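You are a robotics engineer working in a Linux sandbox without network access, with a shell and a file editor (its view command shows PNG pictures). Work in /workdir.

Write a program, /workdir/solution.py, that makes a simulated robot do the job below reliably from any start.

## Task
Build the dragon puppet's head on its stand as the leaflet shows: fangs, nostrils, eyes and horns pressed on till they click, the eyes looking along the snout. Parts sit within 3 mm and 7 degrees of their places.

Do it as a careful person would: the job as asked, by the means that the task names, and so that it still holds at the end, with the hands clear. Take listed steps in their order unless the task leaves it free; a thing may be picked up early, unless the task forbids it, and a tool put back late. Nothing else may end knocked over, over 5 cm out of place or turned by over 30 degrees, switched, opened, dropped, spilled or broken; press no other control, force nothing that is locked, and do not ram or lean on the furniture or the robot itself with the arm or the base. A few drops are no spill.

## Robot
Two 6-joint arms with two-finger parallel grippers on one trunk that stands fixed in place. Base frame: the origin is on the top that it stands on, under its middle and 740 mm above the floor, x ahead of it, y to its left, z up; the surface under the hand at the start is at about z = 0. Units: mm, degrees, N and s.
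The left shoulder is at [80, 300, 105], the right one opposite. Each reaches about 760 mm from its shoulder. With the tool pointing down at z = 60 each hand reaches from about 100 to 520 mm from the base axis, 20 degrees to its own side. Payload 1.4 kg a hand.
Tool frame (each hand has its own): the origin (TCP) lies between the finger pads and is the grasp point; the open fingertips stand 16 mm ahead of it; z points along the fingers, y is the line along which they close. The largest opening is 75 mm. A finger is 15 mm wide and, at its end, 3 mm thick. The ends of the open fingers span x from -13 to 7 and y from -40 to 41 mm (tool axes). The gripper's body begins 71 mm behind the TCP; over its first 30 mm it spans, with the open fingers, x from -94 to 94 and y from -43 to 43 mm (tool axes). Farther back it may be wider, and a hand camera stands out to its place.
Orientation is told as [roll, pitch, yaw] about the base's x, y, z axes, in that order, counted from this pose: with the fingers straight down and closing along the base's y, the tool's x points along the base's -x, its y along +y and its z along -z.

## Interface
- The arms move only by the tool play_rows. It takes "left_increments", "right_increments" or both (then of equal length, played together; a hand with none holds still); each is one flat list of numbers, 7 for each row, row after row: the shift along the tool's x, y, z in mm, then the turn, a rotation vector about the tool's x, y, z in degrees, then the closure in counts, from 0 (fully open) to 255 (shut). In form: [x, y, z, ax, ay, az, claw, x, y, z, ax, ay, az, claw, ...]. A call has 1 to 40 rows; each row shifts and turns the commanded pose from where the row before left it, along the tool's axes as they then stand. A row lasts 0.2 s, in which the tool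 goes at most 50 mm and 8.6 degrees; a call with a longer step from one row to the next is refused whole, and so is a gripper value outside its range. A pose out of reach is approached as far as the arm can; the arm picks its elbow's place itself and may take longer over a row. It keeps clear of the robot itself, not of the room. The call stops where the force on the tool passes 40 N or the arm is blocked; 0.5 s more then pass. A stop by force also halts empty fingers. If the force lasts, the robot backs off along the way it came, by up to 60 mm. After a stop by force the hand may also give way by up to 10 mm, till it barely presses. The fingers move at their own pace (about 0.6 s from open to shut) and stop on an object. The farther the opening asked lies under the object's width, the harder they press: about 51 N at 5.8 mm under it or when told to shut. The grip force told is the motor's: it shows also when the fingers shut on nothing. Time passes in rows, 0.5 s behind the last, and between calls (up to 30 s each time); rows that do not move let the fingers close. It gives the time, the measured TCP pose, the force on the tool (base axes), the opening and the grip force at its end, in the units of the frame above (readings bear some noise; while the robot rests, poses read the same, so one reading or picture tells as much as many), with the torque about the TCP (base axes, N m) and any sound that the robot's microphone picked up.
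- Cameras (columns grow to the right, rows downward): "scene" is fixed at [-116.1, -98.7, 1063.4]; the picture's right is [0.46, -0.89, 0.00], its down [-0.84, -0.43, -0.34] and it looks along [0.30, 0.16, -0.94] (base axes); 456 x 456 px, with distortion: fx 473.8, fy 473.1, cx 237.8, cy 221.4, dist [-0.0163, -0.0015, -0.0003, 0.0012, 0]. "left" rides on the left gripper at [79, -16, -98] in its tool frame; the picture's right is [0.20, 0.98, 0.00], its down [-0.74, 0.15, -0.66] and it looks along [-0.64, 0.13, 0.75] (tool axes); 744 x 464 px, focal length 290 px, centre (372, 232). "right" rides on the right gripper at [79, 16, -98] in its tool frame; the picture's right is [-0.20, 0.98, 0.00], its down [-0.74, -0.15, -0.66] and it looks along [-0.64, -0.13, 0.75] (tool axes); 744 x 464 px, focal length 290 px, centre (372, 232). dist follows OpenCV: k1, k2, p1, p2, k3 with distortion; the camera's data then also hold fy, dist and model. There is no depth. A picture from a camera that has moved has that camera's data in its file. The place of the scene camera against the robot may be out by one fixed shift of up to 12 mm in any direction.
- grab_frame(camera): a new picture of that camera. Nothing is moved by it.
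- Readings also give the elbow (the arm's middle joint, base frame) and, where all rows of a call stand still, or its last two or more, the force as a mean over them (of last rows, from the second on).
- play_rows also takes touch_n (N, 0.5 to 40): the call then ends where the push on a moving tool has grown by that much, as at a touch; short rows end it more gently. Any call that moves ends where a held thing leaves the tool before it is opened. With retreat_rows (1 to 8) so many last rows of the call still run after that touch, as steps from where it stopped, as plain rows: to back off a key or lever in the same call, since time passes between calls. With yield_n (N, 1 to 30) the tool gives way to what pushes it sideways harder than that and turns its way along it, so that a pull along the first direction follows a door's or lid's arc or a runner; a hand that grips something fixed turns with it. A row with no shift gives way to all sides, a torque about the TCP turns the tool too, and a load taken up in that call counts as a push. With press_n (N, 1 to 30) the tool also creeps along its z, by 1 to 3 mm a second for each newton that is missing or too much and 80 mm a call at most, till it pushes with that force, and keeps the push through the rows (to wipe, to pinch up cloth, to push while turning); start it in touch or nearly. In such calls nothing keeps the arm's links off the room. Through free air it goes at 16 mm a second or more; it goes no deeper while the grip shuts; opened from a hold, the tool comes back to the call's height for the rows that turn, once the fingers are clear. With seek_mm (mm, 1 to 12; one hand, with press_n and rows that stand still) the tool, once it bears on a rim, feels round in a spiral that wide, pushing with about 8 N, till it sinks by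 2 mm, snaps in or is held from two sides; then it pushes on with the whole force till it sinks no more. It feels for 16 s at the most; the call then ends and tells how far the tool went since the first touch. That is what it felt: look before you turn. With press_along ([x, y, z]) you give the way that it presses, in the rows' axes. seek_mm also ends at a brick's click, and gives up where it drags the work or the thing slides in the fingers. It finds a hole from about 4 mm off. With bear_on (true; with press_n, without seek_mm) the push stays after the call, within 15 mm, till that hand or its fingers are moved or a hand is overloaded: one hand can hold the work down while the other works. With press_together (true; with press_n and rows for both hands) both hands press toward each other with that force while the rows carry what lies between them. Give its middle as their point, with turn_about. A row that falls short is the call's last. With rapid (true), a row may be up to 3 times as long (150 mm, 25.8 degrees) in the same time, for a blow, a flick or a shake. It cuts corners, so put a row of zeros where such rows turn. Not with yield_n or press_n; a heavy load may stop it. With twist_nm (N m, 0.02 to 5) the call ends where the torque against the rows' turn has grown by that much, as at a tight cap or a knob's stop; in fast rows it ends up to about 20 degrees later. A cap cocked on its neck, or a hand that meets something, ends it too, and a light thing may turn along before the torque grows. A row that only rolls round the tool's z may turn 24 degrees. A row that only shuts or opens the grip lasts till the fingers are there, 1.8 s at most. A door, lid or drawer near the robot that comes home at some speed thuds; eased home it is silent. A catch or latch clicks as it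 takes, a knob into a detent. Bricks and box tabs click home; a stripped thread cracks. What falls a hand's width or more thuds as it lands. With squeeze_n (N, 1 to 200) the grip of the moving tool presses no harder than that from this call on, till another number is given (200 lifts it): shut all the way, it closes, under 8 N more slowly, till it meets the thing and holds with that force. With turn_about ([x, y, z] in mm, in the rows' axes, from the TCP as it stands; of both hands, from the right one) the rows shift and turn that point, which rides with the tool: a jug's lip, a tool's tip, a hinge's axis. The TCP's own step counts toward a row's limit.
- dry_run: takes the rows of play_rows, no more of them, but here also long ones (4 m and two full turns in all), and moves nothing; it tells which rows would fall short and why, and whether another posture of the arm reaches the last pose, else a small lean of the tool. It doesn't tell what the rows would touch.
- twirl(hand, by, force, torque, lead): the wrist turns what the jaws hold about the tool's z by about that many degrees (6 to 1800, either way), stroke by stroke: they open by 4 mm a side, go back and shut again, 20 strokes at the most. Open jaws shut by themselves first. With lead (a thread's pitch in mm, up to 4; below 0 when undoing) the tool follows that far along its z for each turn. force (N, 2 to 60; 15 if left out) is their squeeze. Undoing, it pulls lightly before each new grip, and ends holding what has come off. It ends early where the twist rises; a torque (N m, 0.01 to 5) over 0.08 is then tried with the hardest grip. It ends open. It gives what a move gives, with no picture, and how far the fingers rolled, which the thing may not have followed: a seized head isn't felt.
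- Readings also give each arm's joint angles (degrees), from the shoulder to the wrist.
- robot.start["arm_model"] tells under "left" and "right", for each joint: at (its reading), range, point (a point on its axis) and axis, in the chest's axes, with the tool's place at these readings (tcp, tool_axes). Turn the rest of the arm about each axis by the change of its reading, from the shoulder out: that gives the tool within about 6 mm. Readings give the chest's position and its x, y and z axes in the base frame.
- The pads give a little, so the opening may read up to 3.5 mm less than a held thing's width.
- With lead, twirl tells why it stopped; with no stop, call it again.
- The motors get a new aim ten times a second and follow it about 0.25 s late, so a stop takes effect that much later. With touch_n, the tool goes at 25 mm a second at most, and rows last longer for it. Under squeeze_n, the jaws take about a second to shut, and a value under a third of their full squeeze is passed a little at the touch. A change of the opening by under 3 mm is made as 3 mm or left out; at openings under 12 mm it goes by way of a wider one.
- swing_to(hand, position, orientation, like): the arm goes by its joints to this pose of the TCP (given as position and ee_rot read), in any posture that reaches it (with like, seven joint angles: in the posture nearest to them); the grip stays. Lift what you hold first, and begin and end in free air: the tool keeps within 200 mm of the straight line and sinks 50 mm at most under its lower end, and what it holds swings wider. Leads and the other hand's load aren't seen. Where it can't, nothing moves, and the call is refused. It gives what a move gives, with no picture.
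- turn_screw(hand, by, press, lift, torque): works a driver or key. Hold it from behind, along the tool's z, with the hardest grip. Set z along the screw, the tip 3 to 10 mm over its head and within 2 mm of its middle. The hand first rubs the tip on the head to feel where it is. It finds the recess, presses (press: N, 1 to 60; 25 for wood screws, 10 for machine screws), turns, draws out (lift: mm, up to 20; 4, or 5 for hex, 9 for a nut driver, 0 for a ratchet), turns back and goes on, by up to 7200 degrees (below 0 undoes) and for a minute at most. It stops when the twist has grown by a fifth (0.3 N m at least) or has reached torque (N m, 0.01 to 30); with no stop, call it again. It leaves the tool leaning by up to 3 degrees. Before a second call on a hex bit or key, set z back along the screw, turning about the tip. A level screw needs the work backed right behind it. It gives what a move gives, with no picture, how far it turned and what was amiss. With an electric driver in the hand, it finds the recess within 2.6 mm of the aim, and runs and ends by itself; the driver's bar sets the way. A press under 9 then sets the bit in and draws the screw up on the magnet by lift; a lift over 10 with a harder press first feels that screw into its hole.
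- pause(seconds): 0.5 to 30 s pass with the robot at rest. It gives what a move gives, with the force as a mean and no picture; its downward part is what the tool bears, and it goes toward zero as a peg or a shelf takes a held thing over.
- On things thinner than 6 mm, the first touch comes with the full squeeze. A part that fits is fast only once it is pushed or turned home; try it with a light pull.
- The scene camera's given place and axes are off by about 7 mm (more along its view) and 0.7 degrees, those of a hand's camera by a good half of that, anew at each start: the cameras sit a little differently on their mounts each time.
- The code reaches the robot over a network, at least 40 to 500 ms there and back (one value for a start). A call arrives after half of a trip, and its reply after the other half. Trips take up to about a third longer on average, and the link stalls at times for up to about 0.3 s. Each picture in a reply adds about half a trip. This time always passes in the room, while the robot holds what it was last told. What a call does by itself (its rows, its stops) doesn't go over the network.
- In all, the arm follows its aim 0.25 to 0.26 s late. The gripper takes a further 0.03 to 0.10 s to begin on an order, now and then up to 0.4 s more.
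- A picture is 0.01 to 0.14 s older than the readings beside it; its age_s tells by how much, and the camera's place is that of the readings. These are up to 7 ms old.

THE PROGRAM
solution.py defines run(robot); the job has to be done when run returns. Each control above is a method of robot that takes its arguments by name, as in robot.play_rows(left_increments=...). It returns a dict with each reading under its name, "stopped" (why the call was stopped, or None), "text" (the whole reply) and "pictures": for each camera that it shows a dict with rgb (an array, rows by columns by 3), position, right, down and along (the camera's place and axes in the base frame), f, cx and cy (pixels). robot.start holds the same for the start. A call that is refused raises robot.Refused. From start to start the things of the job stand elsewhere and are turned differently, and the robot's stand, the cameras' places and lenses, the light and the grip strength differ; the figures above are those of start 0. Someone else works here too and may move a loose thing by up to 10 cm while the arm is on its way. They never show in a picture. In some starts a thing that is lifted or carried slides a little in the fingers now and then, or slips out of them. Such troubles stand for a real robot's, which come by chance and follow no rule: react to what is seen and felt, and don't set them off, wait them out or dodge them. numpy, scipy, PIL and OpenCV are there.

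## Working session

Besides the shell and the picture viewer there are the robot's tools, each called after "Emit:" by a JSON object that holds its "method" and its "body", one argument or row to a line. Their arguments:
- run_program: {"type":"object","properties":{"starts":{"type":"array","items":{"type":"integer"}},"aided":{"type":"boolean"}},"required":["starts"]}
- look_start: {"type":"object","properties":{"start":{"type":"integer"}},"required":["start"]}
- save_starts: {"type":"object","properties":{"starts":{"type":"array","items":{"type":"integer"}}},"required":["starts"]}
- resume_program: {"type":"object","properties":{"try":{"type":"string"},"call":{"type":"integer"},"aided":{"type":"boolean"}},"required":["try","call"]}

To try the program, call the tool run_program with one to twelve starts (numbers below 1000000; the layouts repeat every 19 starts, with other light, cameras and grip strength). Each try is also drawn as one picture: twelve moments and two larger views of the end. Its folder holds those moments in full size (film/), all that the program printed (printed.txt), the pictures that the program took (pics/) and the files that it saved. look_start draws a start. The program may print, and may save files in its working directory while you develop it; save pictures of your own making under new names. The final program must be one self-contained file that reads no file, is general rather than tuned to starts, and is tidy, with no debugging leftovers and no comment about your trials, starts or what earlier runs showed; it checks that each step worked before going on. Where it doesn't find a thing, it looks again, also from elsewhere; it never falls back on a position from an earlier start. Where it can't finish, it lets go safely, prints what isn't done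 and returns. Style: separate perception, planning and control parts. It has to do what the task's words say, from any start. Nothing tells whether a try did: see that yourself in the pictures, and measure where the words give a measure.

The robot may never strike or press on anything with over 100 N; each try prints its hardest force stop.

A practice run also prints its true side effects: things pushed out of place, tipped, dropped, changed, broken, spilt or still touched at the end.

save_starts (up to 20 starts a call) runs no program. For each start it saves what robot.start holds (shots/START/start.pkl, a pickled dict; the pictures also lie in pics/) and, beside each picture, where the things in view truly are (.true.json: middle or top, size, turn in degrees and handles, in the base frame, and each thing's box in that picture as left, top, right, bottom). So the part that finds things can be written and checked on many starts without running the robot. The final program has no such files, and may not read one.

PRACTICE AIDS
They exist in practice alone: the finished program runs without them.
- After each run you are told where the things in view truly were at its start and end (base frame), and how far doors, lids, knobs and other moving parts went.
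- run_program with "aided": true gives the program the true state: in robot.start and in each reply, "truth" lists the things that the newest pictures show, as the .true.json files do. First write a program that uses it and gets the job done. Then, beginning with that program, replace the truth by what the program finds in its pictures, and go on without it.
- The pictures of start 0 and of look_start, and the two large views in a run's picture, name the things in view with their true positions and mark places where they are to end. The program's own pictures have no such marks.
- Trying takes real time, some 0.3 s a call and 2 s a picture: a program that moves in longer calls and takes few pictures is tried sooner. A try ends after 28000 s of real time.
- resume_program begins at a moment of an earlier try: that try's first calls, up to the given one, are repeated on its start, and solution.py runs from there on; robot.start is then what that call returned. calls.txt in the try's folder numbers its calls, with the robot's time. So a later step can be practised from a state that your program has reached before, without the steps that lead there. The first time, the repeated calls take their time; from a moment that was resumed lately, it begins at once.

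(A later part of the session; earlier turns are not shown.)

```bash
cd /workdir && cat src/g_grasping.py
```

```text
# ======================================================================
# Planning: grips and ways to carry a part
# ======================================================================

STANDOFF = 28.0
HOVER = 2.5
PUSH = 30.0
HOLD_DOWN = 14.0
GOOD_ENOUGH, STOPOVER, HANDOVER = 4.5, 2.0, 4.0
HAND_CORNERS = np.array([(104, 0, -93), (104, 0, -126), (-60, 0, -38)] + [(x, y, -66) for x in (-97, -45, 7) for y in (-46, 46)])
FINGER_END = np.array([(x, y, z) for y in (0, 2.8) for x, z in ((6.8, FINGERTIP), (1, FINGERTIP), (-4.5, FINGERTIP))]
                      + [(x, y, z) for x, y, z in ((6.8, 4, 7), (-12, 4, 7), (6.8, 5.6, -2), (-20, 5.6, -2))])

# Grips: the tool's pose in the part's axes, the part's width, how far to open round it, and what speaks against it.
Grips = collections.namedtuple("Grips", "tools widths openings costs")
# One carry: the arm, its grip, the part's pose before and after, its cost, whether it ends at
# the "seat", on the "ground" or in the other "hand", and the grip that the other hand then takes.
Carry = collections.namedtuple("Carry", "side grip start goal cost to onward", defaults=[None])


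def chosen(grips, index):
    return Grips(*(field[index] for field in grips))


def joined(*several):
    return Grips(*map(np.concatenate, zip(*several)))


def spread_out(frames, points):
    """The same points in each of several frames."""
    return points @ frames[:, :3, :3].transpose(0, 2, 1) + frames[:, None, :3, 3]


def pad_margin(x, z):
    """How far points (tool axes) lie within the face of a finger."""
    return np.min([FINGERTIP - 0.7 - z, 6.6 - x, (x + 5 + 0.9 * (13.7 - z)) * 0.74, z + 16], 0)


def grips_in(kind, zone, count):
    """Random grips in a zone of a kind that lie well on the pads and leave the rest of the part alone."""
    across = zone.across * RANDOM.choice([-1, 1], (count, 1))
    along = unit(np.cross(across, RANDOM.normal(size=(count, 3))))
    axes = np.stack([np.cross(across, along), across, along], -1)
    on_pad = np.c_[RANDOM.uniform(-5, 3, count), np.zeros(count), RANDOM.uniform(2, 13, count)]
    tools = poses(axes, RANDOM.choice(zone.points, count) - (axes @ on_pad[..., None])[..., 0])
    # Fingers that reach below the part's shoulder would meet its seat first, so most are lifted clear of that.
    lowest = (tools[:, 2, :3] @ (FINGER_END * [1, 0, 1]).T).min(1) + tools[:, 2, 3]
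    lift = np.maximum(SHOULDERS.get(kind, -np.inf) + RANDOM.uniform(1.3, 3.0, count) - lowest, 0)
    tools[:, 2, 3] += np.where((lift < 7) & (RANDOM.random(count) < 0.8), lift, 0)
    local = (zone.points - tools[:, None, :3, 3]) @ axes
    cover = np.clip(pad_margin(local[..., 0], local[..., 2]) / 2.0, 0, 1).sum(1) / zone.enough
    spare = RANDOM.choice([9.0, 14.0], count)
    grips = Grips(tools, np.full(count, zone.width), np.minimum(zone.width + spare, FULL_OPENING),
                  zone.drawback + 5 * (1 - np.minimum(cover, 1)) + 0.4 * (spare < 10))
    grips = chosen(grips, cover > 0.5)
    hand = spread_out(grips.tools, hand_balls("left", zone.width + 1.5)[:, :3])
    near = norm(hand - SHAPES[kind].centre) < SHAPES[kind].radius
    clash = np.zeros(near.shape, bool)
    clash[near] = SHAPES[kind].contains(hand[near], 0.2)
    return chosen(grips, ~clash.any(1))


@functools.cache
def grips_on(kind):
    count = 2200 if kind in SPUN else 7000 if kind == "eye" else 4000
    grips = joined(*(grips_in(kind, zone, count) for zone in ZONES[kind]))
    if kind == "eye":
        spins = poses(turns_about(Z, RANDOM.uniform(0, 360, len(grips.tools))), np.zeros(3))
        grips = grips._replace(tools=spins @ grips.tools)
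    return grips


def alike_poses(kind, frame, step=12):
    """All poses that leave a part as it is at this one."""
    if kind not in SPUN:
        return frame @ np.array(sameness(kind))
    towards = Z if abs(frame[2, 2]) < 0.95 else X
    return pose(frames_along(frame[:3, 2], towards), frame[:3, 3]) @ poses(turns_about(Z, np.arange(0, 360, step)), np.zeros(3))


def pushing_aims(chain, point, force):
    """How far beyond its joints an arm has to aim to push with a force at a point."""
    return joint_torques(chain, point, force) / STIFFNESS


def leverage(chain, place):
    """How far (degrees a newton) the wrist has to aim beyond itself to press a part home."""
    return norm(pushing_aims(chain, place[..., :3, 3], -place[..., :3, 2])[..., 3:])


class Station:
    """Places at which a hand may be on a part. It comes with open fingers along its z, and carries along lift."""

    def __init__(self, space, places, lift, least=0.2, push=0.0, surcharge=0.0):
        self.space, self.places, self.lift, self.least, self.push = space, places, lift, least, push
        self.surcharge = surcharge + np.zeros(len(places))

    def rough_costs(self, grips):
        """For each grip and place what speaks against it, going by the joints and the fingertips alone."""
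        errors, tools = self.space.errors, self.places[None] @ grips.tools[:, None]
        lowest = (tools[..., 2, :3] @ HAND_CORNERS.T).min(-1) + tools[..., 2, 3]
        rows, columns = np.nonzero((lowest > 3) & (tools[..., 2, 2] < 0.5))
        joints = backward(errors.side, inverse(errors.ground.pose()) @ tools[rows, columns]) - errors.offsets.value
        good = reachable(joints, 2)
        rows, columns, joints = rows[good], columns[good], joints[good]
        tools = tools[rows, columns]
        cost = 3 * np.exp(-joint_margin(joints) / 4) + self.surcharge[columns]
        cost[self.space.distances(spread_out(tools, HAND_CORNERS), 4.0).min(1) < 3] = np.inf
        if self.push:
            places = self.places[columns]
            beyond = pushing_aims(errors.chain(joints + errors.offsets.value), places[:, :3, 3], -self.push * places[:, :3, 2])
            cost += 0.05 * norm(beyond[:, 3:]) + 0.2 * np.maximum(0, -joint_margin(joints + beyond))
        for s, widths in itertools.product((1, -1), (grips.widths, grips.openings)):
            live = np.nonzero(np.isfinite(cost))[0]
            ends = (FINGER_END + widths[rows[live], None, None] / 2 * Y) * [1, s, 1]
            room = self.space.distances(spread_out(tools[live], ends), 6.0).min(1)
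            cost[live] += np.where(room > self.least, 0.6 * np.exp(-np.maximum(room - self.least, 0)), np.inf)
        costs = np.full((len(grips.tools), len(self.places)), np.inf)
        costs[rows, columns] = cost
        return costs

    def room_costs(self, grips, columns):
        """What more speaks against each grip at its place once the whole arm and its way are reckoned with."""
        tools = self.places[columns] @ grips.tools
        costs = np.zeros(len(tools))
        for shift, widths in ((0 * Z, grips.openings), (-STANDOFF * tools[:, :3, 2], grips.openings),
                              (-0.4 * STANDOFF * tools[:, :3, 2], grips.openings), (self.lift, grips.widths)):
            for width in np.unique(widths):
                todo = np.nonzero((widths == width) & np.isfinite(costs))[0]
                if len(todo):
                    joints = self.space.errors.joints_for(moved_by(tools, shift)[todo])
                    room = self.space.clearance(joints, width, spare=3.0)
                    costs[todo] += np.where((room > self.least) & reachable(joints, 1.5),
                                            0.4 * np.exp(-np.maximum(room, 0) / 2), np.inf)
        return costs


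def best_grips(grips, stations, keep=1, rounds=12):
    """The grips that serve best at all the stations, with their whole costs, and for each its place in each."""
    tables = []
    for station in stations:
        table = station.rough_costs(grips)
        good = np.isfinite(table).any(1)
        grips, tables = chosen(grips, good), [earlier[good] for earlier in tables + [table]]
    sure = [np.full(table.shape, np.inf) for table in tables]
    for number in range(rounds):
        hope = grips.costs + sum(np.minimum(a, b).min(1) for a, b in zip(tables, sure))
        known = grips.costs + sum(table.min(1) for table in sure)
        open_ = np.nonzero(hope < np.sort(np.r_[known, [np.inf] * keep])[keep - 1] - 0.6)[0]
        if not len(open_):
            break
        rows = open_[np.argsort(hope[open_] + 0.4 * number * RANDOM.random(len(open_)))[:200]]
        for station, table, exact in zip(stations, tables, sure):
            columns = (table[rows] + 0.2 * number * RANDOM.random(table[rows].shape)).argmin(1)
            new = table[rows, columns] < exact[rows].min(1)
            at = rows[new], columns[new]
            exact[at] = table[at] + station.room_costs(chosen(grips, at[0]), at[1])
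            table[at] = np.inf
    known = grips.costs + sum(table.min(1) for table in sure)
    best = np.argsort(known)[:min(keep, np.isfinite(known).sum())]
    return chosen(grips._replace(costs=known), best), [table[best].argmin(1) for table in sure]


def plan_poke(space, spots, way, force):
    """A tool pose at which shut fingers can push on one of the spots along a way, and that spot."""
    count = 6000
    axes = frames_along(way + RANDOM.normal(size=(count, 3)) * 0.45, RANDOM.normal(size=(count, 3)))
    corners = block(-4.5, 6.8, -2.7, 2.7, FINGERTIP, FINGERTIP) @ axes.transpose(0, 2, 1)
    touched = RANDOM.choice(spots, count)
    tools = poses(axes, touched - corners.mean(1) - np.ptp(corners @ way, axis=1)[:, None] / 2 * way)
    joints, back = (space.errors.joints_for(moved_by(tools, -way * height)) for height in (6, STANDOFF))
    beyond = pushing_aims(space.errors.chain_at(joints), touched, force * way)
    margin = np.min([joint_margin(each) for each in (joints, back, joints + beyond)], 0)
    costs = np.where((margin > 2) & (axes[:, :, 2] @ way > 0.55), 3 * np.exp(-np.abs(margin) / 5), np.inf)
    costs += 2 * (1 - axes[:, :, 2] @ way) + 0.05 * norm(beyond[:, 3:])
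    best = np.argsort(costs)[:min(400, np.isfinite(costs).sum())]
    things = Space(space.errors, [body for body in space.bodies if body.kind not in ("arm", "finger")])
    robot = Space(space.errors, [body for body in space.bodies if body.kind in ("arm", "finger")])
    for postures in (joints[best], back[best]):
        room, apart = things.clearance(postures, 0.0, spare=3.0), robot.clearance(postures, 0.0)
        costs[best] += np.where((room > 2.5) & (apart > 15), 6 * np.exp(-np.abs(apart - 15) / 6), np.inf)
    if not np.isfinite(costs[best]).any():
        raise NoWay("there is no room for a hand to push")
    index = best[costs[best].argmin()]
    return tools[index], touched[index]


def resting(kind, up, yaw, spot):
    """The pose of a kind that lies on a spot with its direction up pointing up."""
    shape, rotation = SHAPES[kind], turn(yaw * Z) @ turn_onto(up, Z)
    return pose(rotation, spot + (shape.centre @ up - (shape.points @ up).min()) * Z - rotation @ shape.centre)


def askew(kind, rest, tilt):
    """A resting pose tilted by a rotation vector, still touching the ground."""
    shape = SHAPES[kind]
    tilted = turned_about(rest, turn(tilt), apply(rest, shape.centre))
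    return shifted(tilted, (apply(rest, shape.points)[:, 2].min() - apply(tilted, shape.points)[:, 2].min()) * Z)


def fallen(kind, frame):
    """The pose that a part comes to rest in when it is let go askew."""
    tilt = angle_between(frame[:3, 2], Z)
    change = min((tilt - angle_between(up, Z) for up, _ in RESTS[kind]), key=abs)
    return askew(kind, frame, change * unit(np.cross(frame[:3, 2], Z))) if kind in TURNED else frame


def between_hands(side, opening, other_tools, other_opening):
    """About the least gap between one hand and the other at each of some poses in its axes."""
    bodies = hand_bodies(Frame(np.eye(4)), opening) + [fixed("arm", CAMERA_BOX[side], np.eye(4))]
    balls = hand_balls(OTHER[side], other_opening)
    centres = spread_out(other_tools, balls[:, :3])
    gaps = [body.shape.outside(centres - body.pose()[:3, 3]) - (8 if body.kind == "arm" else 0) for body in bodies]
    return (np.min(gaps, 0) - balls[:, 3]).min(1)


def hand_pairs(kind, side, givers, takers):
    """Yields grips in which both hands can be on a part, the best first: the giver's index, the taker, their cost."""
    first, second = (RANDOM.integers(len(grips.costs), size=30000) for grips in (givers, takers))
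    same = np.array(sameness(kind)) if kind not in SPUN else alike_poses(kind, np.eye(4))
    takers = chosen(takers, second)._replace(tools=RANDOM.choice(same, len(second)) @ takers.tools[second])
    relative = np.linalg.inv(givers.tools)[first] @ takers.tools
    tips = norm(relative[:, :3, 3] + 8 * relative[:, :3, 2] - 8 * Z)
    costs = givers.costs[first] + takers.costs + np.maximum(relative[:, 2, 2], 0)
    order = np.argsort(costs + RANDOM.random(len(costs)))
    order = order[(relative[order, 2, 2] < 0.55) & (tips[order] > 4)][:3000]
    for index in order:
        giver, taker = chosen(givers, first[index]), chosen(takers, index)
        coming = relative[index] @ poses(np.eye(3), -np.array([0, 12, STANDOFF])[:, None] * Z)
        going = moved_by(relative[index], np.array([0, 12, STANDOFF])[:, None] * Z)
        if all(between_hands(side, *state).min() > 3 for state in (
                (giver.widths, coming[:1], taker.widths), (giver.widths, coming, taker.openings),
                (giver.openings, going, taker.widths))):
            yield first[index], taker, costs[index]


def meeting_pose(kind, grips, spaces):
    """A pose of a part in the air at which both arms can have their grips on it."""
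    count = 5000
    rotations = Rotation.random(count, RANDOM).as_matrix()
    middles = RANDOM.uniform([190, -170, 110], [400, 170, 330], (count, 3))
    parts = poses(rotations, middles - rotations @ SHAPES[kind].centre)
    costs, postures = middles[:, 2] / 150, {}
    for side, grip in grips.items():
        postures[side] = [spaces[side].errors.joints_for(parts @ grip.tools @ pose(None, -back * Z)) for back in (0, 45)]
        margin = np.min([joint_margin(joints) for joints in postures[side]], 0)
        costs += np.where(margin > 3, 3 * np.exp(-np.abs(margin) / 8), np.inf)
    best = np.argsort(costs)[:min(60, np.isfinite(costs).sum())]
    for side, grip in grips.items():
        load = load_balls(SHAPES[kind], inverse(grip.tools))
        for joints in postures[side]:
            best = best[spaces[side].clearance(joints[best], grip.openings, load) > 20]
    for index in best:
        links = link_bodies(ToolFrame(spaces["left"].errors, postures["left"][0][index], 0.0))
        if Space(spaces["right"].errors, links).clearance(postures["right"][0][index], grips["right"].openings)[0] > 20:
            return parts[index]
    raise NoWay("the hands cannot meet")


class CarryPlanner:
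    """Finds how a part gets to its seat: at once, by way of the mat, or from hand to hand."""

    def __init__(self, world, seat, body=None, side=None):
        """It plans for a body that is yet to be gripped, or for what the hand on one side holds."""
        self.world, self.body, self.kind, self.seat = world, body, seat.kind, seat
        self.spaces = {each: world.space(each, without=[body]) for each in SIDES}
        goal = world.seat_pose(seat)
        self.seating = {each: Station(space, alike_poses(self.kind, goal), (seat.depth + HOVER + 8) * goal[:3, 2],
                                      0.9 if body else -0.3, 0.5 * PUSH) for each, space in self.spaces.items()}
        if body:
            self.grips, self.start, self.may_seat = grips_on(self.kind), body.pose(), body.sure
            self.starts = alike_poses(self.kind, self.start)
            self.picking = {each: [Station(space, moved_by(self.starts, world.settling(body) * Z), 20 * Z)]
                            for each, space in self.spaces.items()}
        else:
            held = world.held[side]
            self.grips = Grips(*(np.array([field]) for field in held.grip._replace(tools=inverse(held.in_hand()), costs=0.0)))
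            self.start, self.may_seat = world.tools[side].pose() @ held.in_hand(), held.tries < 2
            self.starts, self.picking = self.start[None], {side: []}

    def carries(self, side, station, to):
        grips, places = best_grips(self.grips, self.picking[side] + [station])
        return [Carry(side, chosen(grips, 0), self.starts[places[0][0] if self.body else 0], station.places[goal],
                      grips.costs[0], to) for goal in places[-1]]

    def direct(self):
        return [carry for side in self.picking if self.may_seat for carry in self.carries(side, self.seating[side], "seat")]

    def outlook(self):
        """About what it costs to bring the body to its seat, and which arm will go for it."""
        nearer = min(SIDES, key=lambda side: norm(self.start[:3, 3] - arm_base(side)))
        return min([(carry.cost, carry.side) for carry in self.direct()] + [(20.0, nearer)])

    def stopovers(self):
        """Poses in which the part may be let go, how far askew (0 to 1) each is, and which rest it then comes to."""
        kind, spun, options = self.kind, self.kind in SPUN, []
        ways = RESTS[kind] * ((42 if spun else 120) // len(RESTS[kind]))
        for number, ((up, slant), spot) in enumerate(zip(ways, self.world.free_spots(kind, self.body, len(ways)))):
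            for rest in alike_poses(kind, resting(kind, up, RANDOM.uniform(0, 360), spot), 30):
                axis = rest[:3, 1] if spun else turn(RANDOM.uniform(0, 360) * Z) @ X
                if not spun or abs(axis[2]) < 0.55:
                    shares = (0, 0.6, -0.6, 1, -1) if slant and abs(axis[2]) < 0.1 else (0,)
                    options += [(askew(kind, rest, share * slant * axis), abs(share), number) for share in shares]
        return map(np.array, zip(*options))

    def prospects(self):
        """Stopovers and, for each arm, grips, all with about what it takes from there till the part is seated."""
        places, slants, rests = self.stopovers()
        every, spun = grips_on(self.kind), self.kind in SPUN
        some = chosen(every, RANDOM.permutation(len(every.costs))[:300 if spun else 1200])
        grips, tables, ahead = {}, {}, {}
        for side, space in self.spaces.items():
            finals = best_grips(every, [self.seating[side]], 100 if spun else 400)[0]
            grips[side] = joined(finals, some)
            tables[side] = Station(space, places, 20 * Z).rough_costs(grips[side])
            ahead[side] = np.where(np.arange(len(grips[side].costs)) < len(finals.costs), 0.0, np.inf)
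        for _ in range(3):
            from_rest = np.full(rests.max() + 1, np.inf)
            for side, table in tables.items():
                costs = (table + (grips[side].costs + ahead[side])[:, None]).min(0)
                np.minimum.at(from_rest, rests[slants == 0], costs[slants == 0])
            from_place = STOPOVER + slants + from_rest[rests]
            ahead = {side: np.minimum(ahead[side], (table + from_place).min(1)) for side, table in tables.items()}
        grips = {side: each._replace(costs=each.costs + ahead[side]) for side, each in grips.items()}
        return places, from_place, {side: chosen(each, np.isfinite(each.costs)) for side, each in grips.items()}

    def by_way_of_ground(self, side):
        places, costs, _ = self.prospects
        good = np.isfinite(costs)
        return self.carries(side, Station(self.spaces[side], places[good], 20 * Z, surcharge=costs[good]), "ground") \
            if good.any() else []

    def from_hand_to_hand(self, side):
        givers, starts = best_grips(self.grips, self.picking[side], 250) if self.body else (self.grips, [[0]])
        takers = self.prospects[2][OTHER[side]]
        if not len(givers.costs) or not len(takers.costs):
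            return []
        for index, taker, cost in itertools.islice(hand_pairs(self.kind, side, givers, takers), 25):
            giver = chosen(givers, index)
            with contextlib.suppress(NoWay):
                goal = meeting_pose(self.kind, {side: giver, OTHER[side]: taker}, self.spaces)
                return [Carry(side, giver, self.starts[starts[0][index]], goal, HANDOVER + cost, "hand", taker)]
        return []

    def plan(self):
        options = self.direct()
        for more, wanted in ((self.by_way_of_ground, GOOD_ENOUGH), (self.from_hand_to_hand, GOOD_ENOUGH + HANDOVER + 2)):
            if min((carry.cost for carry in options), default=np.inf) > wanted:
                options += [carry._replace(cost=0.8 * carry.cost + 0.6) for side in self.picking for carry in more(side)]
        if not options:
            raise Trouble(f"no way to carry the {self.kind}")
        return min(options, key=lambda carry: carry.cost)

    def plan_press(self):
        """A grip in which to press the body home, such that the other hand can hold the head down."""
        options, goals = [], alike_poses(self.kind, self.world.seat_pose(self.seat))
        for side, space in self.spaces.items():
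            grips, (places,) = best_grips(self.grips, [Station(space, goals, 0 * Z, 0.9, 3 * PUSH)], 4)
            options += [Carry(side, chosen(grips, k), goals[place] @ pose(None, Z), goals[place], grips.costs[k], "seat")
                        for k, place in enumerate(places)]
        for carry in sorted(options, key=lambda carry: carry.cost + RANDOM.random()):
            if self.can_hold_down(carry):
                return carry
        raise Trouble(f"no way to press the {self.kind}")

    def can_hold_down(self, carry):
        spots, errors = self.world.holding_spots(self.seat), self.spaces[carry.side].errors
        if not len(spots):
            return True
        arm = arm_bodies(ToolFrame(errors, errors.joints_for(carry.goal @ carry.grip.tools), 0.0), carry.grip.widths)
        space = self.spaces[OTHER[carry.side]]
        with contextlib.suppress(NoWay):
            return plan_poke(Space(space.errors, space.bodies + arm), apply(self.world.base(self.seat).pose(), spots), -Z, HOLD_DOWN)
```

```bash
cd /workdir && cat src/i_job.py src/h_control.py
```

```text
# ======================================================================
# Control: moves that go by what the cameras see
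# ======================================================================

WIDE_SEARCH = (14, 9, 6, 4, 2.5)


class Hands:
    """Both arms at work in the world."""

    def __init__(self, robot):
        self.rig, self.world = Rig(robot), World(robot.start)
        self.arms = self.rig.arms

    def other(self, arm):
        return self.arms[OTHER[arm.side]]

    def space(self, arm, without=()):
        return self.world.space(arm.side, self.other(arm), without)

    def tool(self, arm):
        return self.world.tool(arm).pose()

    def look(self, arm):
        return self.world.hand_view(self.rig.picture(arm.side), arm, self.other(arm))

    def travel(self, arm, goal, room=ROOMY):
        held = self.world.held[arm.side]
        load = load_balls(SHAPES[held.kind], held.in_hand()) if held else NO_LOAD
        for more in (0, 8, 14):
            with contextlib.suppress(OutOfReach):
                return arm.follow(high_path(self.space(arm), arm.joints, goal, arm.opening, load, room + more))
        raise NoWay(f"the {arm.side} arm does not get there")

    def travel_to(self, arm, tool):
        self.travel(arm, self.world.errors[arm.side].joints_for(tool))

    def glide(self, arm, corners, within=None, step=3.0):
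        """Takes the tool in straight lines through some poses. In free air it can settle within so many mm."""
        corners = [self.tool(arm)] + corners
        path = self.world.tool(arm).readings_for(np.array([
            blend(a, b, share) for a, b in zip(corners, corners[1:])
            for share in np.linspace(0, 1, int(max(gap(a, b)[0], 3 * gap(a, b)[1]) / step) + 2)[1:]]))
        arm.glide(path, free=within is not None)
        if within:
            arm.settle(path[-1], within)

    def park(self, arm, room=ROOMY):
        """Folds an arm up, turned as far outward as there is room for."""
        options = np.array([[-heading, -15.0, 70.0, 70.0, 90.0, 0.0] for heading in range(70, -1, -10)])
        if stretch(options, arm.joints).min() > 20:
            self.travel(arm, options[np.argmax(self.space(arm).clearance(options, FULL_OPENING) > 30)], room)

    def tour(self, stops, room=ROOMY):
        """Takes a picture at each of the postures that can be got to, one arm after the other."""
        views = []
        for side, arm in self.arms.items():
            left = [joints for whose, joints in stops if whose == side]
            if left:
                self.park(self.other(arm), room)
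            while left:
                with contextlib.suppress(NoWay):
                    self.travel(arm, left.pop(int(np.argmin(stretch(np.array(left), arm.joints)))), room)
                    views.append(self.look(arm))
        if not views:
            raise Trouble("no place to look from")
        return views

    def back_out(self, arm, opening):
        """Opens the fingers and draws them back."""
        arm.grip(opening)
        self.world.held[arm.side] = None
        arm.friction.doubt(0.5)
        self.glide(arm, [self.tool(arm) @ pose(None, -STANDOFF * Z)])

    def let_go(self, arm):
        self.back_out(arm, self.world.held[arm.side].grip.openings)

    def close_on(self, arm, body, grip, views):
        """Takes hold of a part, looking again on the way there."""
        world = self.world

        def tool_at(back):
            return shifted(body.pose(), max(world.settling(body), -0.5) * Z) @ grip.tools @ pose(None, -back * Z)

        arm.grip(grip.openings)
        backs = STANDOFF + np.arange(0, 50, 8)
        postures = world.errors[arm.side].joints_for(np.array([tool_at(back) for back in backs]))
        room = np.minimum(self.space(arm).clearance(postures, arm.opening), 7)
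        best = np.argmax(np.where(reachable(postures, 1), room, -np.inf))
        self.travel(arm, postures[best])
        try:
            for stages, within in (((backs[best], 12), 1.0), ((12, 0), 0.5), ((0,), 0.4)):
                views = views + [self.look(arm)]
                found = world.fit(views, [body])
                if not body.seat and gone(found, views[-1], body):
                    raise Trouble(f"the {body.kind} is no longer there")
                if len(stages) > 1 or gap(self.tool(arm), tool_at(0))[0] > 0.7:
                    self.glide(arm, [tool_at(back) for back in stages], within)
            in_hand = inverse(self.tool(arm)) @ body.pose()
            arm.grip(0)
            if not arm.holds(grip.widths):
                raise Trouble(f"the {body.kind} is not in the grip")
        except Trouble:
            self.back_out(arm, grip.openings)
            raise
        world.take(arm.side, body, Held(body.kind, in_hand, grip))

    def set_down(self, arm, goal):
        """Puts the held part on the mat or the table."""
        world, held = self.world, self.world.held[arm.side]

        def tool_at(height):
            return shifted(goal, height * Z) @ inverse(held.in_hand())

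        self.travel_to(arm, tool_at(20))
        world.fit([self.look(arm)], [])
        self.glide(arm, [tool_at(5)], 1.0)
        self.glide(arm, [tool_at(-2.5)], step=1.5)
        world.loose.append(loose_body(held.kind, fallen(held.kind, self.tool(arm) @ held.in_hand())))
        self.let_go(arm)

    def observe(self, helper, part, anchors, views):
        """Takes the free hand's camera to where it tells most about the part in the other hand."""
        world, arm = self.world, self.other(helper)
        around = world.things() + arm_bodies(world.tool(arm), arm.opening) + [part]
        for joints in telling_views(self.space(helper), helper.opening, part, anchors, around, 3, views, 28):
            with contextlib.suppress(NoWay):
                return self.travel(helper, joints)

    def hand_over(self, arm, goal, grip):
        """Holds a part out for the other hand, which takes it in the given grip."""
        world, taker = self.world, self.other(arm)
        self.travel_to(arm, goal @ inverse(world.held[arm.side].in_hand()))
        views = [self.look(arm)]
        world.fit(views, [], WIDE_SEARCH)
        part = views[0].loads[0]
        self.observe(taker, part, [], views)
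        views.append(self.look(taker))
        world.fit(views, [], WIDE_SEARCH)
        self.close_on(taker, part, grip, views)
        self.let_go(arm)

    @contextlib.contextmanager
    def pushing(self, arm, point, way):
        """Gives a function that sets how hard the arm pushes at a point along a way. Afterwards the push ends."""
        joints, start = arm.joints.copy(), self.tool(arm)
        on_tool = apply(inverse(start), point)

        def push(force):
            arm.push(arm.joints, pushing_aims(self.world.tool(arm).chain(), apply(self.tool(arm), on_tool), force * way))
            return (apply(self.tool(arm), on_tool) - point) @ way

        try:
            yield push
        finally:
            arm.push(joints, np.zeros(6))

    @contextlib.contextmanager
    def bearing_on(self, arm, base, spots, way, force):
        """Pushes on one of some spots of a base with shut fingers. Spots and way are told in its axes."""
        way = base.pose()[:3, :3] @ way
        tool, spot = plan_poke(self.space(arm), apply(base.pose(), spots), way, force)
        tool, spot = inverse(base.pose()) @ tool, apply(inverse(base.pose()), spot)
        arm.grip(0)
        self.travel_to(arm, shifted(base.pose() @ tool, -STANDOFF * way))
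        self.world.fit([self.look(arm)], [base])
        try:
            self.glide(arm, [shifted(base.pose() @ tool, -4 * way)], 1.0)
            self.glide(arm, [shifted(base.pose() @ tool, 2 * way)], step=2)
            with self.pushing(arm, apply(base.pose(), spot), way) as push:
                push(force)
                yield
        finally:
            self.glide(arm, [shifted(self.tool(arm), -STANDOFF * way)])


class Fitting:
    """The putting of a held part into its seat. Its goal is told in the axes of the seat's base."""

    def __init__(self, hands, arm, seat, goal):
        self.hands, self.world, self.arm, self.seat, self.goal = hands, hands.world, arm, seat, goal
        self.helper, self.base, self.held = hands.other(arm), hands.world.base(seat), hands.world.held[arm.side]
        self.views = []
        hands.rig.sounds.clear()

    def place(self):
        return self.base.pose() @ self.goal

    def tool_at(self, height, aside=0 * Z):
        return self.place() @ pose(None, height * Z + aside) @ inverse(self.held.in_hand())

    def offset(self):
        """The part's pose as told from its goal."""
        return inverse(self.place()) @ self.hands.tool(self.arm) @ self.held.in_hand()

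    def height(self):
        return self.offset()[2, 3]

    def clicked(self):
        return "snap" in self.hands.rig.sounds

    def watch(self, arms, widths=(4, 2.5, 2)):
        self.views = self.views[-4:] + [self.hands.look(arm) for arm in arms]
        return self.world.fit(self.views, [self.base], widths)

    def align(self):
        """Brings the part just over its seat, watched by both hands' cameras."""
        hands, height = self.hands, self.seat.depth + HOVER
        hands.travel_to(self.arm, self.tool_at(height + 8))
        self.watch([self.arm], WIDE_SEARCH)
        hands.observe(self.helper, self.views[0].loads[0], [self.base], self.views)
        self.watch([self.helper], WIDE_SEARCH[1:])
        for _ in range(4):
            hands.glide(self.arm, [self.tool_at(height)], 0.45)
            self.watch([self.arm, self.helper])
            if norm(self.offset()[:2, 3]) < 0.7 and norm(turn_vector(self.offset())) < 1.2:
                break

    def wiggle(self, height):
        """Rubs the part round about on what it has caught on."""
        turns = np.linspace(0, 3, 25)
        spiral = level(np.c_[np.cos(2 * math.pi * turns), np.sin(2 * math.pi * turns)] * (1 + turns[:, None]), 0.0)
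        self.hands.glide(self.arm, [self.tool_at(height, aside) for aside in [*spiral, 0 * Z]])

    def lower(self):
        """Lowers the part into its seat as far as it goes with a light push."""
        wiggled = False
        while True:
            before = min(self.height(), self.seat.depth)
            aim = before - 6 if before > 7.5 else -2
            self.hands.glide(self.arm, [self.tool_at(aim)], step=2)
            caught = self.height() > max(before - 2, 3.2)
            if wiggled if caught else aim == -2:
                return
            if caught:
                self.wiggle(aim)
                wiggled = True

    def withdraw(self):
        self.hands.glide(self.arm, [self.tool_at(self.seat.depth + HOVER + 8, self.offset()[:3, 3] * [1, 1, 0])])

    def press(self):
        """Presses the part home, harder and harder, while the other hand keeps the head from tipping."""
        hands, place, to_go = self.hands, self.place(), max(self.height(), 0)
        with contextlib.ExitStack() as stack:
            spots = self.world.holding_spots(self.seat)
            if len(spots):
                stack.enter_context(hands.bearing_on(self.helper, self.base, spots, -Z, HOLD_DOWN))
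            point = apply(hands.tool(self.arm) @ self.held.in_hand(), self.held.pivot)
            push = stack.enter_context(hands.pushing(self.arm, point, -place[:3, 2]))
            for force in (7, 12, 17, 22, 27, 31, 34) if self.seat.clicks else (6, 10, 14, 18):
                sunk = push(force) - to_go
                if self.clicked() or sunk > (3 + 0.7 * force if self.seat.clicks else 0.25 * force):
                    break


# ======================================================================
# The job
# ======================================================================

class Builder(Hands):
    """Puts the head together, step by step."""

    def sweep(self, cells, distances, times, most, obstacles=()):
        """Views that show each of the cells several times."""
        for arm in self.arms.values():
            self.park(arm, 22)
        spaces = {side: self.space(arm) for side, arm in self.arms.items()}
        return self.tour(covering_views(spaces, cells.reshape(-1, 3), distances, times, most, 26, obstacles), 22)

    def survey(self):
        self.world.place_mat(self.rig.robot.start["pictures"]["scene"])
        self.world.take_in(self.sweep(self.world.cells(-250, 190, -540, 541, 35), (230, 330), 4, 22))

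    def seek(self, kind):
        """Looks for a kind where a part was last seen or lost, and then all over the table."""
        world = self.world
        while not world.lying(kind):
            if not world.trails:
                world.search(self.sweep(world.open_cells(world.on_table(30)), (190, 300), 3, 24, world.things()),
                             world.on_table(5))
                break
            trail = world.trails.pop()
            world.search(self.sweep(world.open_cells(world.round_about(trail, 25)), (170, 260), 4, 7, world.things()),
                         world.round_about(trail, 4))
        if not world.lying(kind):
            raise Trouble(f"no {kind} is in sight")

    def inspect(self, arm, body):
        """Looks at a loose part from near by. Gives the part as found anew, and the views."""
        world, views = self.world, []
        self.park(self.other(arm))
        for count in (3, 2, 2):
            postures = telling_views(self.space(arm), arm.opening, body, [], world.things(), count, views)
            views += self.tour([(arm.side, joints) for joints in postures])
            body = world.review(body, views)
            if body.sure:
                break
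        return body, views

    def fetch(self, seat):
        """Picks up a part for a seat."""
        world = self.world
        self.seek(seat.kind)
        cost, side, body = min(((*CarryPlanner(world, seat, body).outlook(), body) for body in world.lying(seat.kind)),
                               key=lambda option: option[0])
        body, views = self.inspect(self.arms[side], body)
        if body.kind != seat.kind:
            return
        carry = CarryPlanner(world, seat, body).plan()
        arm = self.arms[carry.side]
        body.frame = loose_body(body.kind, carry.start, 5.0, 3.0).frame
        self.park(self.other(arm))
        self.close_on(arm, body, carry.grip, views)
        world.held[arm.side].carry = carry
        self.glide(arm, [shifted(self.tool(arm), 22 * Z)])
        arm.friction.doubt(0.5)

    def deliver(self, arm, seat):
        """Takes the held part to its seat, or to where it can be gripped better."""
        world, held = self.world, self.world.held[arm.side]
        carry, held.carry = held.carry or CarryPlanner(world, seat, side=arm.side).plan(), None
        held.tries += 1
        self.park(self.other(arm))
        if carry.to == "ground":
            return self.set_down(arm, carry.goal)
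        if carry.to == "hand":
            return self.hand_over(arm, carry.goal, carry.onward)
        fitting = Fitting(self, arm, seat, inverse(world.base(seat).pose()) @ carry.goal)
        fitting.align()
        try:
            fitting.lower()
            if fitting.height() > seat.depth - 2:
                raise Trouble(f"the {seat.kind} does not go in")
        except Trouble:
            fitting.withdraw()
            raise
        self.finish(fitting, leverage(world.tool(arm).chain(), fitting.place()) < 0.55)

    def regrip(self, body):
        """Takes hold of a part that sits on its seat, to press it home."""
        world, seat = self.world, body.seat
        carry = CarryPlanner(world, seat, body).plan_press()
        arm = self.arms[carry.side]
        goal = inverse(world.base(seat).pose()) @ carry.goal
        body.frame = loose_body(body.kind, carry.start, 1.0, 1.5).frame
        self.park(self.other(arm))
        self.close_on(arm, body, carry.grip, [])
        self.finish(Fitting(self, arm, seat, goal), True)

    def finish(self, fitting, suited):
        """Presses a part home if it needs that and the grip is suited, lets go of it and looks how it sits."""
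        world, seat, arm = self.world, fitting.seat, fitting.arm
        try:
            if suited and (not fitting.clicked() if seat.clicks else fitting.height() > 1.2):
                fitting.press()
        finally:
            body = world.set_on(seat, fitting.goal)
            self.let_go(arm)
            body.home = fitting.clicked()
        world.check(body, [self.look(arm), self.look(fitting.helper)])

    def advance(self, seat):
        """Does the next thing that a seat needs."""
        holders = [arm for arm in self.arms.values() if self.world.held[arm.side]]
        if holders:
            self.deliver(holders[0], seat)
        elif self.world.on_seat(seat):
            self.regrip(self.world.on_seat(seat))
        else:
            self.fetch(seat)

    def notice_losses(self):
        for side, arm in self.arms.items():
            held = self.world.held[side]
            if held and not arm.holds(held.grip.widths):
                self.world.lose(side, self.tool(arm)[:3, 3])
                arm.grip(held.grip.openings)

    def mount(self, seat):
        for _ in range(14):
            try:
                self.notice_losses()
                self.advance(seat)
            except Trouble as trouble:
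                print(f"{seat.kind}: {trouble}")
            if self.world.on_seat(seat) and self.world.on_seat(seat).home:
                return
        raise Trouble(f"the {seat.kind} is not in place")


def run(robot):
    builder = Builder(robot)
    builder.survey()
    for seat in SEATS:
        builder.mount(seat)


# ======================================================================
# Control
# ======================================================================

STICTION = np.array([0.07, 0.13, 0.13, 0.1, 0.1, 0.1])


class Rig:
    """The robot, with the newest readings of both arms and all that it has heard."""

    def __init__(self, robot):
        self.robot, self.sounds = robot, []
        self.arms = {side: Arm(self, side, robot.start) for side in SIDES}

    def call(self, control, **arguments):
        try:
            reply = getattr(self.robot, control)(**arguments)
        except self.robot.Refused as refusal:
            raise Trouble(f"{control} was refused: {refusal}") from refusal
        for arm in self.arms.values():
            arm.read(reply)
        self.sounds += [reply["heard"]] if reply.get("heard") else []
        return reply

    def picture(self, camera):
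        return self.robot.grab_frame(camera=camera)["pictures"][camera]


class Friction:
    """How far each joint stays behind its aim: by a droop and, against the way that it moves, by stiction."""

    def __init__(self):
        self.state = np.c_[np.zeros(6), STICTION]
        self.covariance = np.tile(np.diag([0.6, 0.04]) ** 2, (6, 1, 1))

    def lag(self, ways):
        return self.state[:, 0] + ways * self.state[:, 1]

    def doubt(self, spread):
        self.covariance += np.diag([spread, 0.01]) ** 2

    def learn(self, ways, lags):
        rows = np.c_[np.abs(ways), ways]
        spread = (self.covariance * rows[:, None]).sum(-1)
        gain = spread / ((rows * spread).sum(1) + (STICTION * 0.8) ** 2)[:, None]
        self.state += gain * (lags - self.lag(ways))[:, None]
        self.state[:, 1] = np.clip(self.state[:, 1], 0.02, 0.8)
        self.covariance -= gain[:, :, None] * spread[:, None]


def ways_of(steps, least):
    return np.sign(steps) * (np.abs(steps) > least)


class Arm:
    """One arm, driven by its joint angles. aim is where the motors were last told to go."""

    def __init__(self, rig, side, start):
        self.rig, self.side = rig, side
        self.joints = backward(side, read_pose(start, side))
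        self.aim, self.turned_at = self.joints.copy(), self.joints.copy()
        self.headings, self.claw, self.friction = np.zeros(6), 0.0, Friction()
        self.read(start)

    def read(self, reply):
        self.opening, self.force = reply[self.side + "_opening"], np.array(reply[self.side + "_contact_force"])
        self.joints = backward(self.side, read_pose(reply, self.side))
        step = self.joints - self.turned_at
        moved = np.abs(step) > 0.07
        self.headings = np.where(moved, np.clip(self.headings + step / 0.12, -1, 1), self.headings)
        self.turned_at = np.where(moved, self.joints, self.turned_at)

    def play(self, aims, rest=0, **options):
        """Sends one row for each aim, then rows at rest. A stop leaves the aim about where the arm is, and is Trouble."""
        aims = np.clip(np.vstack([aims] + [aims[-1]] * rest), JOINT_LOW - [0, 0, 8, 0, 6, 0], JOINT_HIGH + [0, 0, 0, 0, 6, 0])
        for first in range(0, len(aims), 40):
            tools = forward(self.side, np.vstack([self.aim, aims[first:first + 40]]))[0]
            steps = np.linalg.inv(tools[:-1]) @ tools[1:]
            rows = np.c_[steps[:, :3, 3], turn_vector(steps), np.full(len(steps), self.claw)]
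            reply = self.rig.call("play_rows", **{self.side + "_increments": rows.ravel().tolist()}, **options)
            self.aim = aims[first:first + 40][-1]
            if reply["stopped"] or "out of reach" in reply["text"]:
                self.aim = self.joints.copy()
                if reply["stopped"]:
                    raise Trouble(f"the {self.side} arm was stopped: {reply['stopped']}")
                raise OutOfReach(f"a pose is out of the {self.side} arm's reach")

    def paced(self, start, end, step, easing=0.0):
        """Aims from start to end, at most step (mm) apart and closer near the ends."""
        fine = between(start, end, 2.0)
        tools = forward(self.side, fine)[0]
        relative = np.linalg.inv(tools[:-1]) @ tools[1:]
        length = np.max([norm(relative[:, :3, 3]), norm(turn_vector(relative)) * 5.5,
                         stretch(fine[:-1], fine[1:]) * 0.6], 0) + 1e-9
        along = np.cumsum(length) - length / 2
        pace = np.minimum(step, 4 + easing * np.minimum(along, along[-1] - along)) if easing else step
        clock = np.r_[0, np.cumsum(length / pace)]
        shares = np.interp(np.linspace(0, clock[-1], math.ceil(clock[-1]) + 1)[1:], clock, np.linspace(0, 1, len(fine)))
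        return start + (end - start) * shares[:, None]

    def follow(self, path, step=42.0):
        """Goes along the corners of a path of the joints and comes to rest."""
        ways = ways_of(np.diff(path, axis=0), 0.4)
        corners = [self.aim] + [joints + self.friction.lag(way) for joints, way in zip(path[1:], ways)]
        self.play(np.vstack([self.paced(a, b, step, 0.7) for a, b in zip(corners, corners[1:])]), rest=2)
        self.headings = np.where(ways[-1] != 0, ways[-1], self.headings)
        self.friction.doubt(0.3)
        self.friction.learn(ways[-1], self.aim - self.joints)

    def glide(self, path, free=True):
        """Goes through closely spaced postures, making up for friction. Only in free air does it learn about that."""
        ways, anchor, aims = np.zeros(6), self.joints, []
        for joints in path:
            moving = np.abs(joints - anchor) > 0.03
            ways, anchor = np.where(moving, np.sign(joints - anchor), ways), np.where(moving, joints, anchor)
            aims.append(joints + self.friction.lag(ways))
        way = stretch(self.joints, path[-1])
        self.play(np.array(aims), rest=3)
        if free:
            self.friction.doubt(0.04 + 0.002 * way)
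            self.friction.learn(ways, self.aim - self.joints)

    def settle(self, joints, within, tries=4):
        """Corrects till the tool is within so many mm of where these joints put it."""
        for _ in range(tries):
            now, goal = forward(self.side, np.array([self.joints, joints]))[0]
            if norm((goal - now)[:3, 3] * [1, 1, 0.5]) < within and gap(now, goal)[1] < 0.3 + within:
                break
            self.glide(between(self.joints, joints, 3.0)[1:])

    def push(self, joints, beyond):
        """Aims beyond a posture, so that the soft joints push."""
        self.play(self.paced(self.aim, joints + beyond + self.friction.lag(np.tanh(beyond / 0.3)), 4.0), rest=2)

    def holds(self, width):
        return max(width - 4.5, 1.0) < self.opening < width + 2.0

    def grip(self, opening, **options):
        self.claw = float(np.clip(255 * (1 - opening / FULL_OPENING), 0, 255))
        self.play(self.aim[None], rest=2, **options)
```

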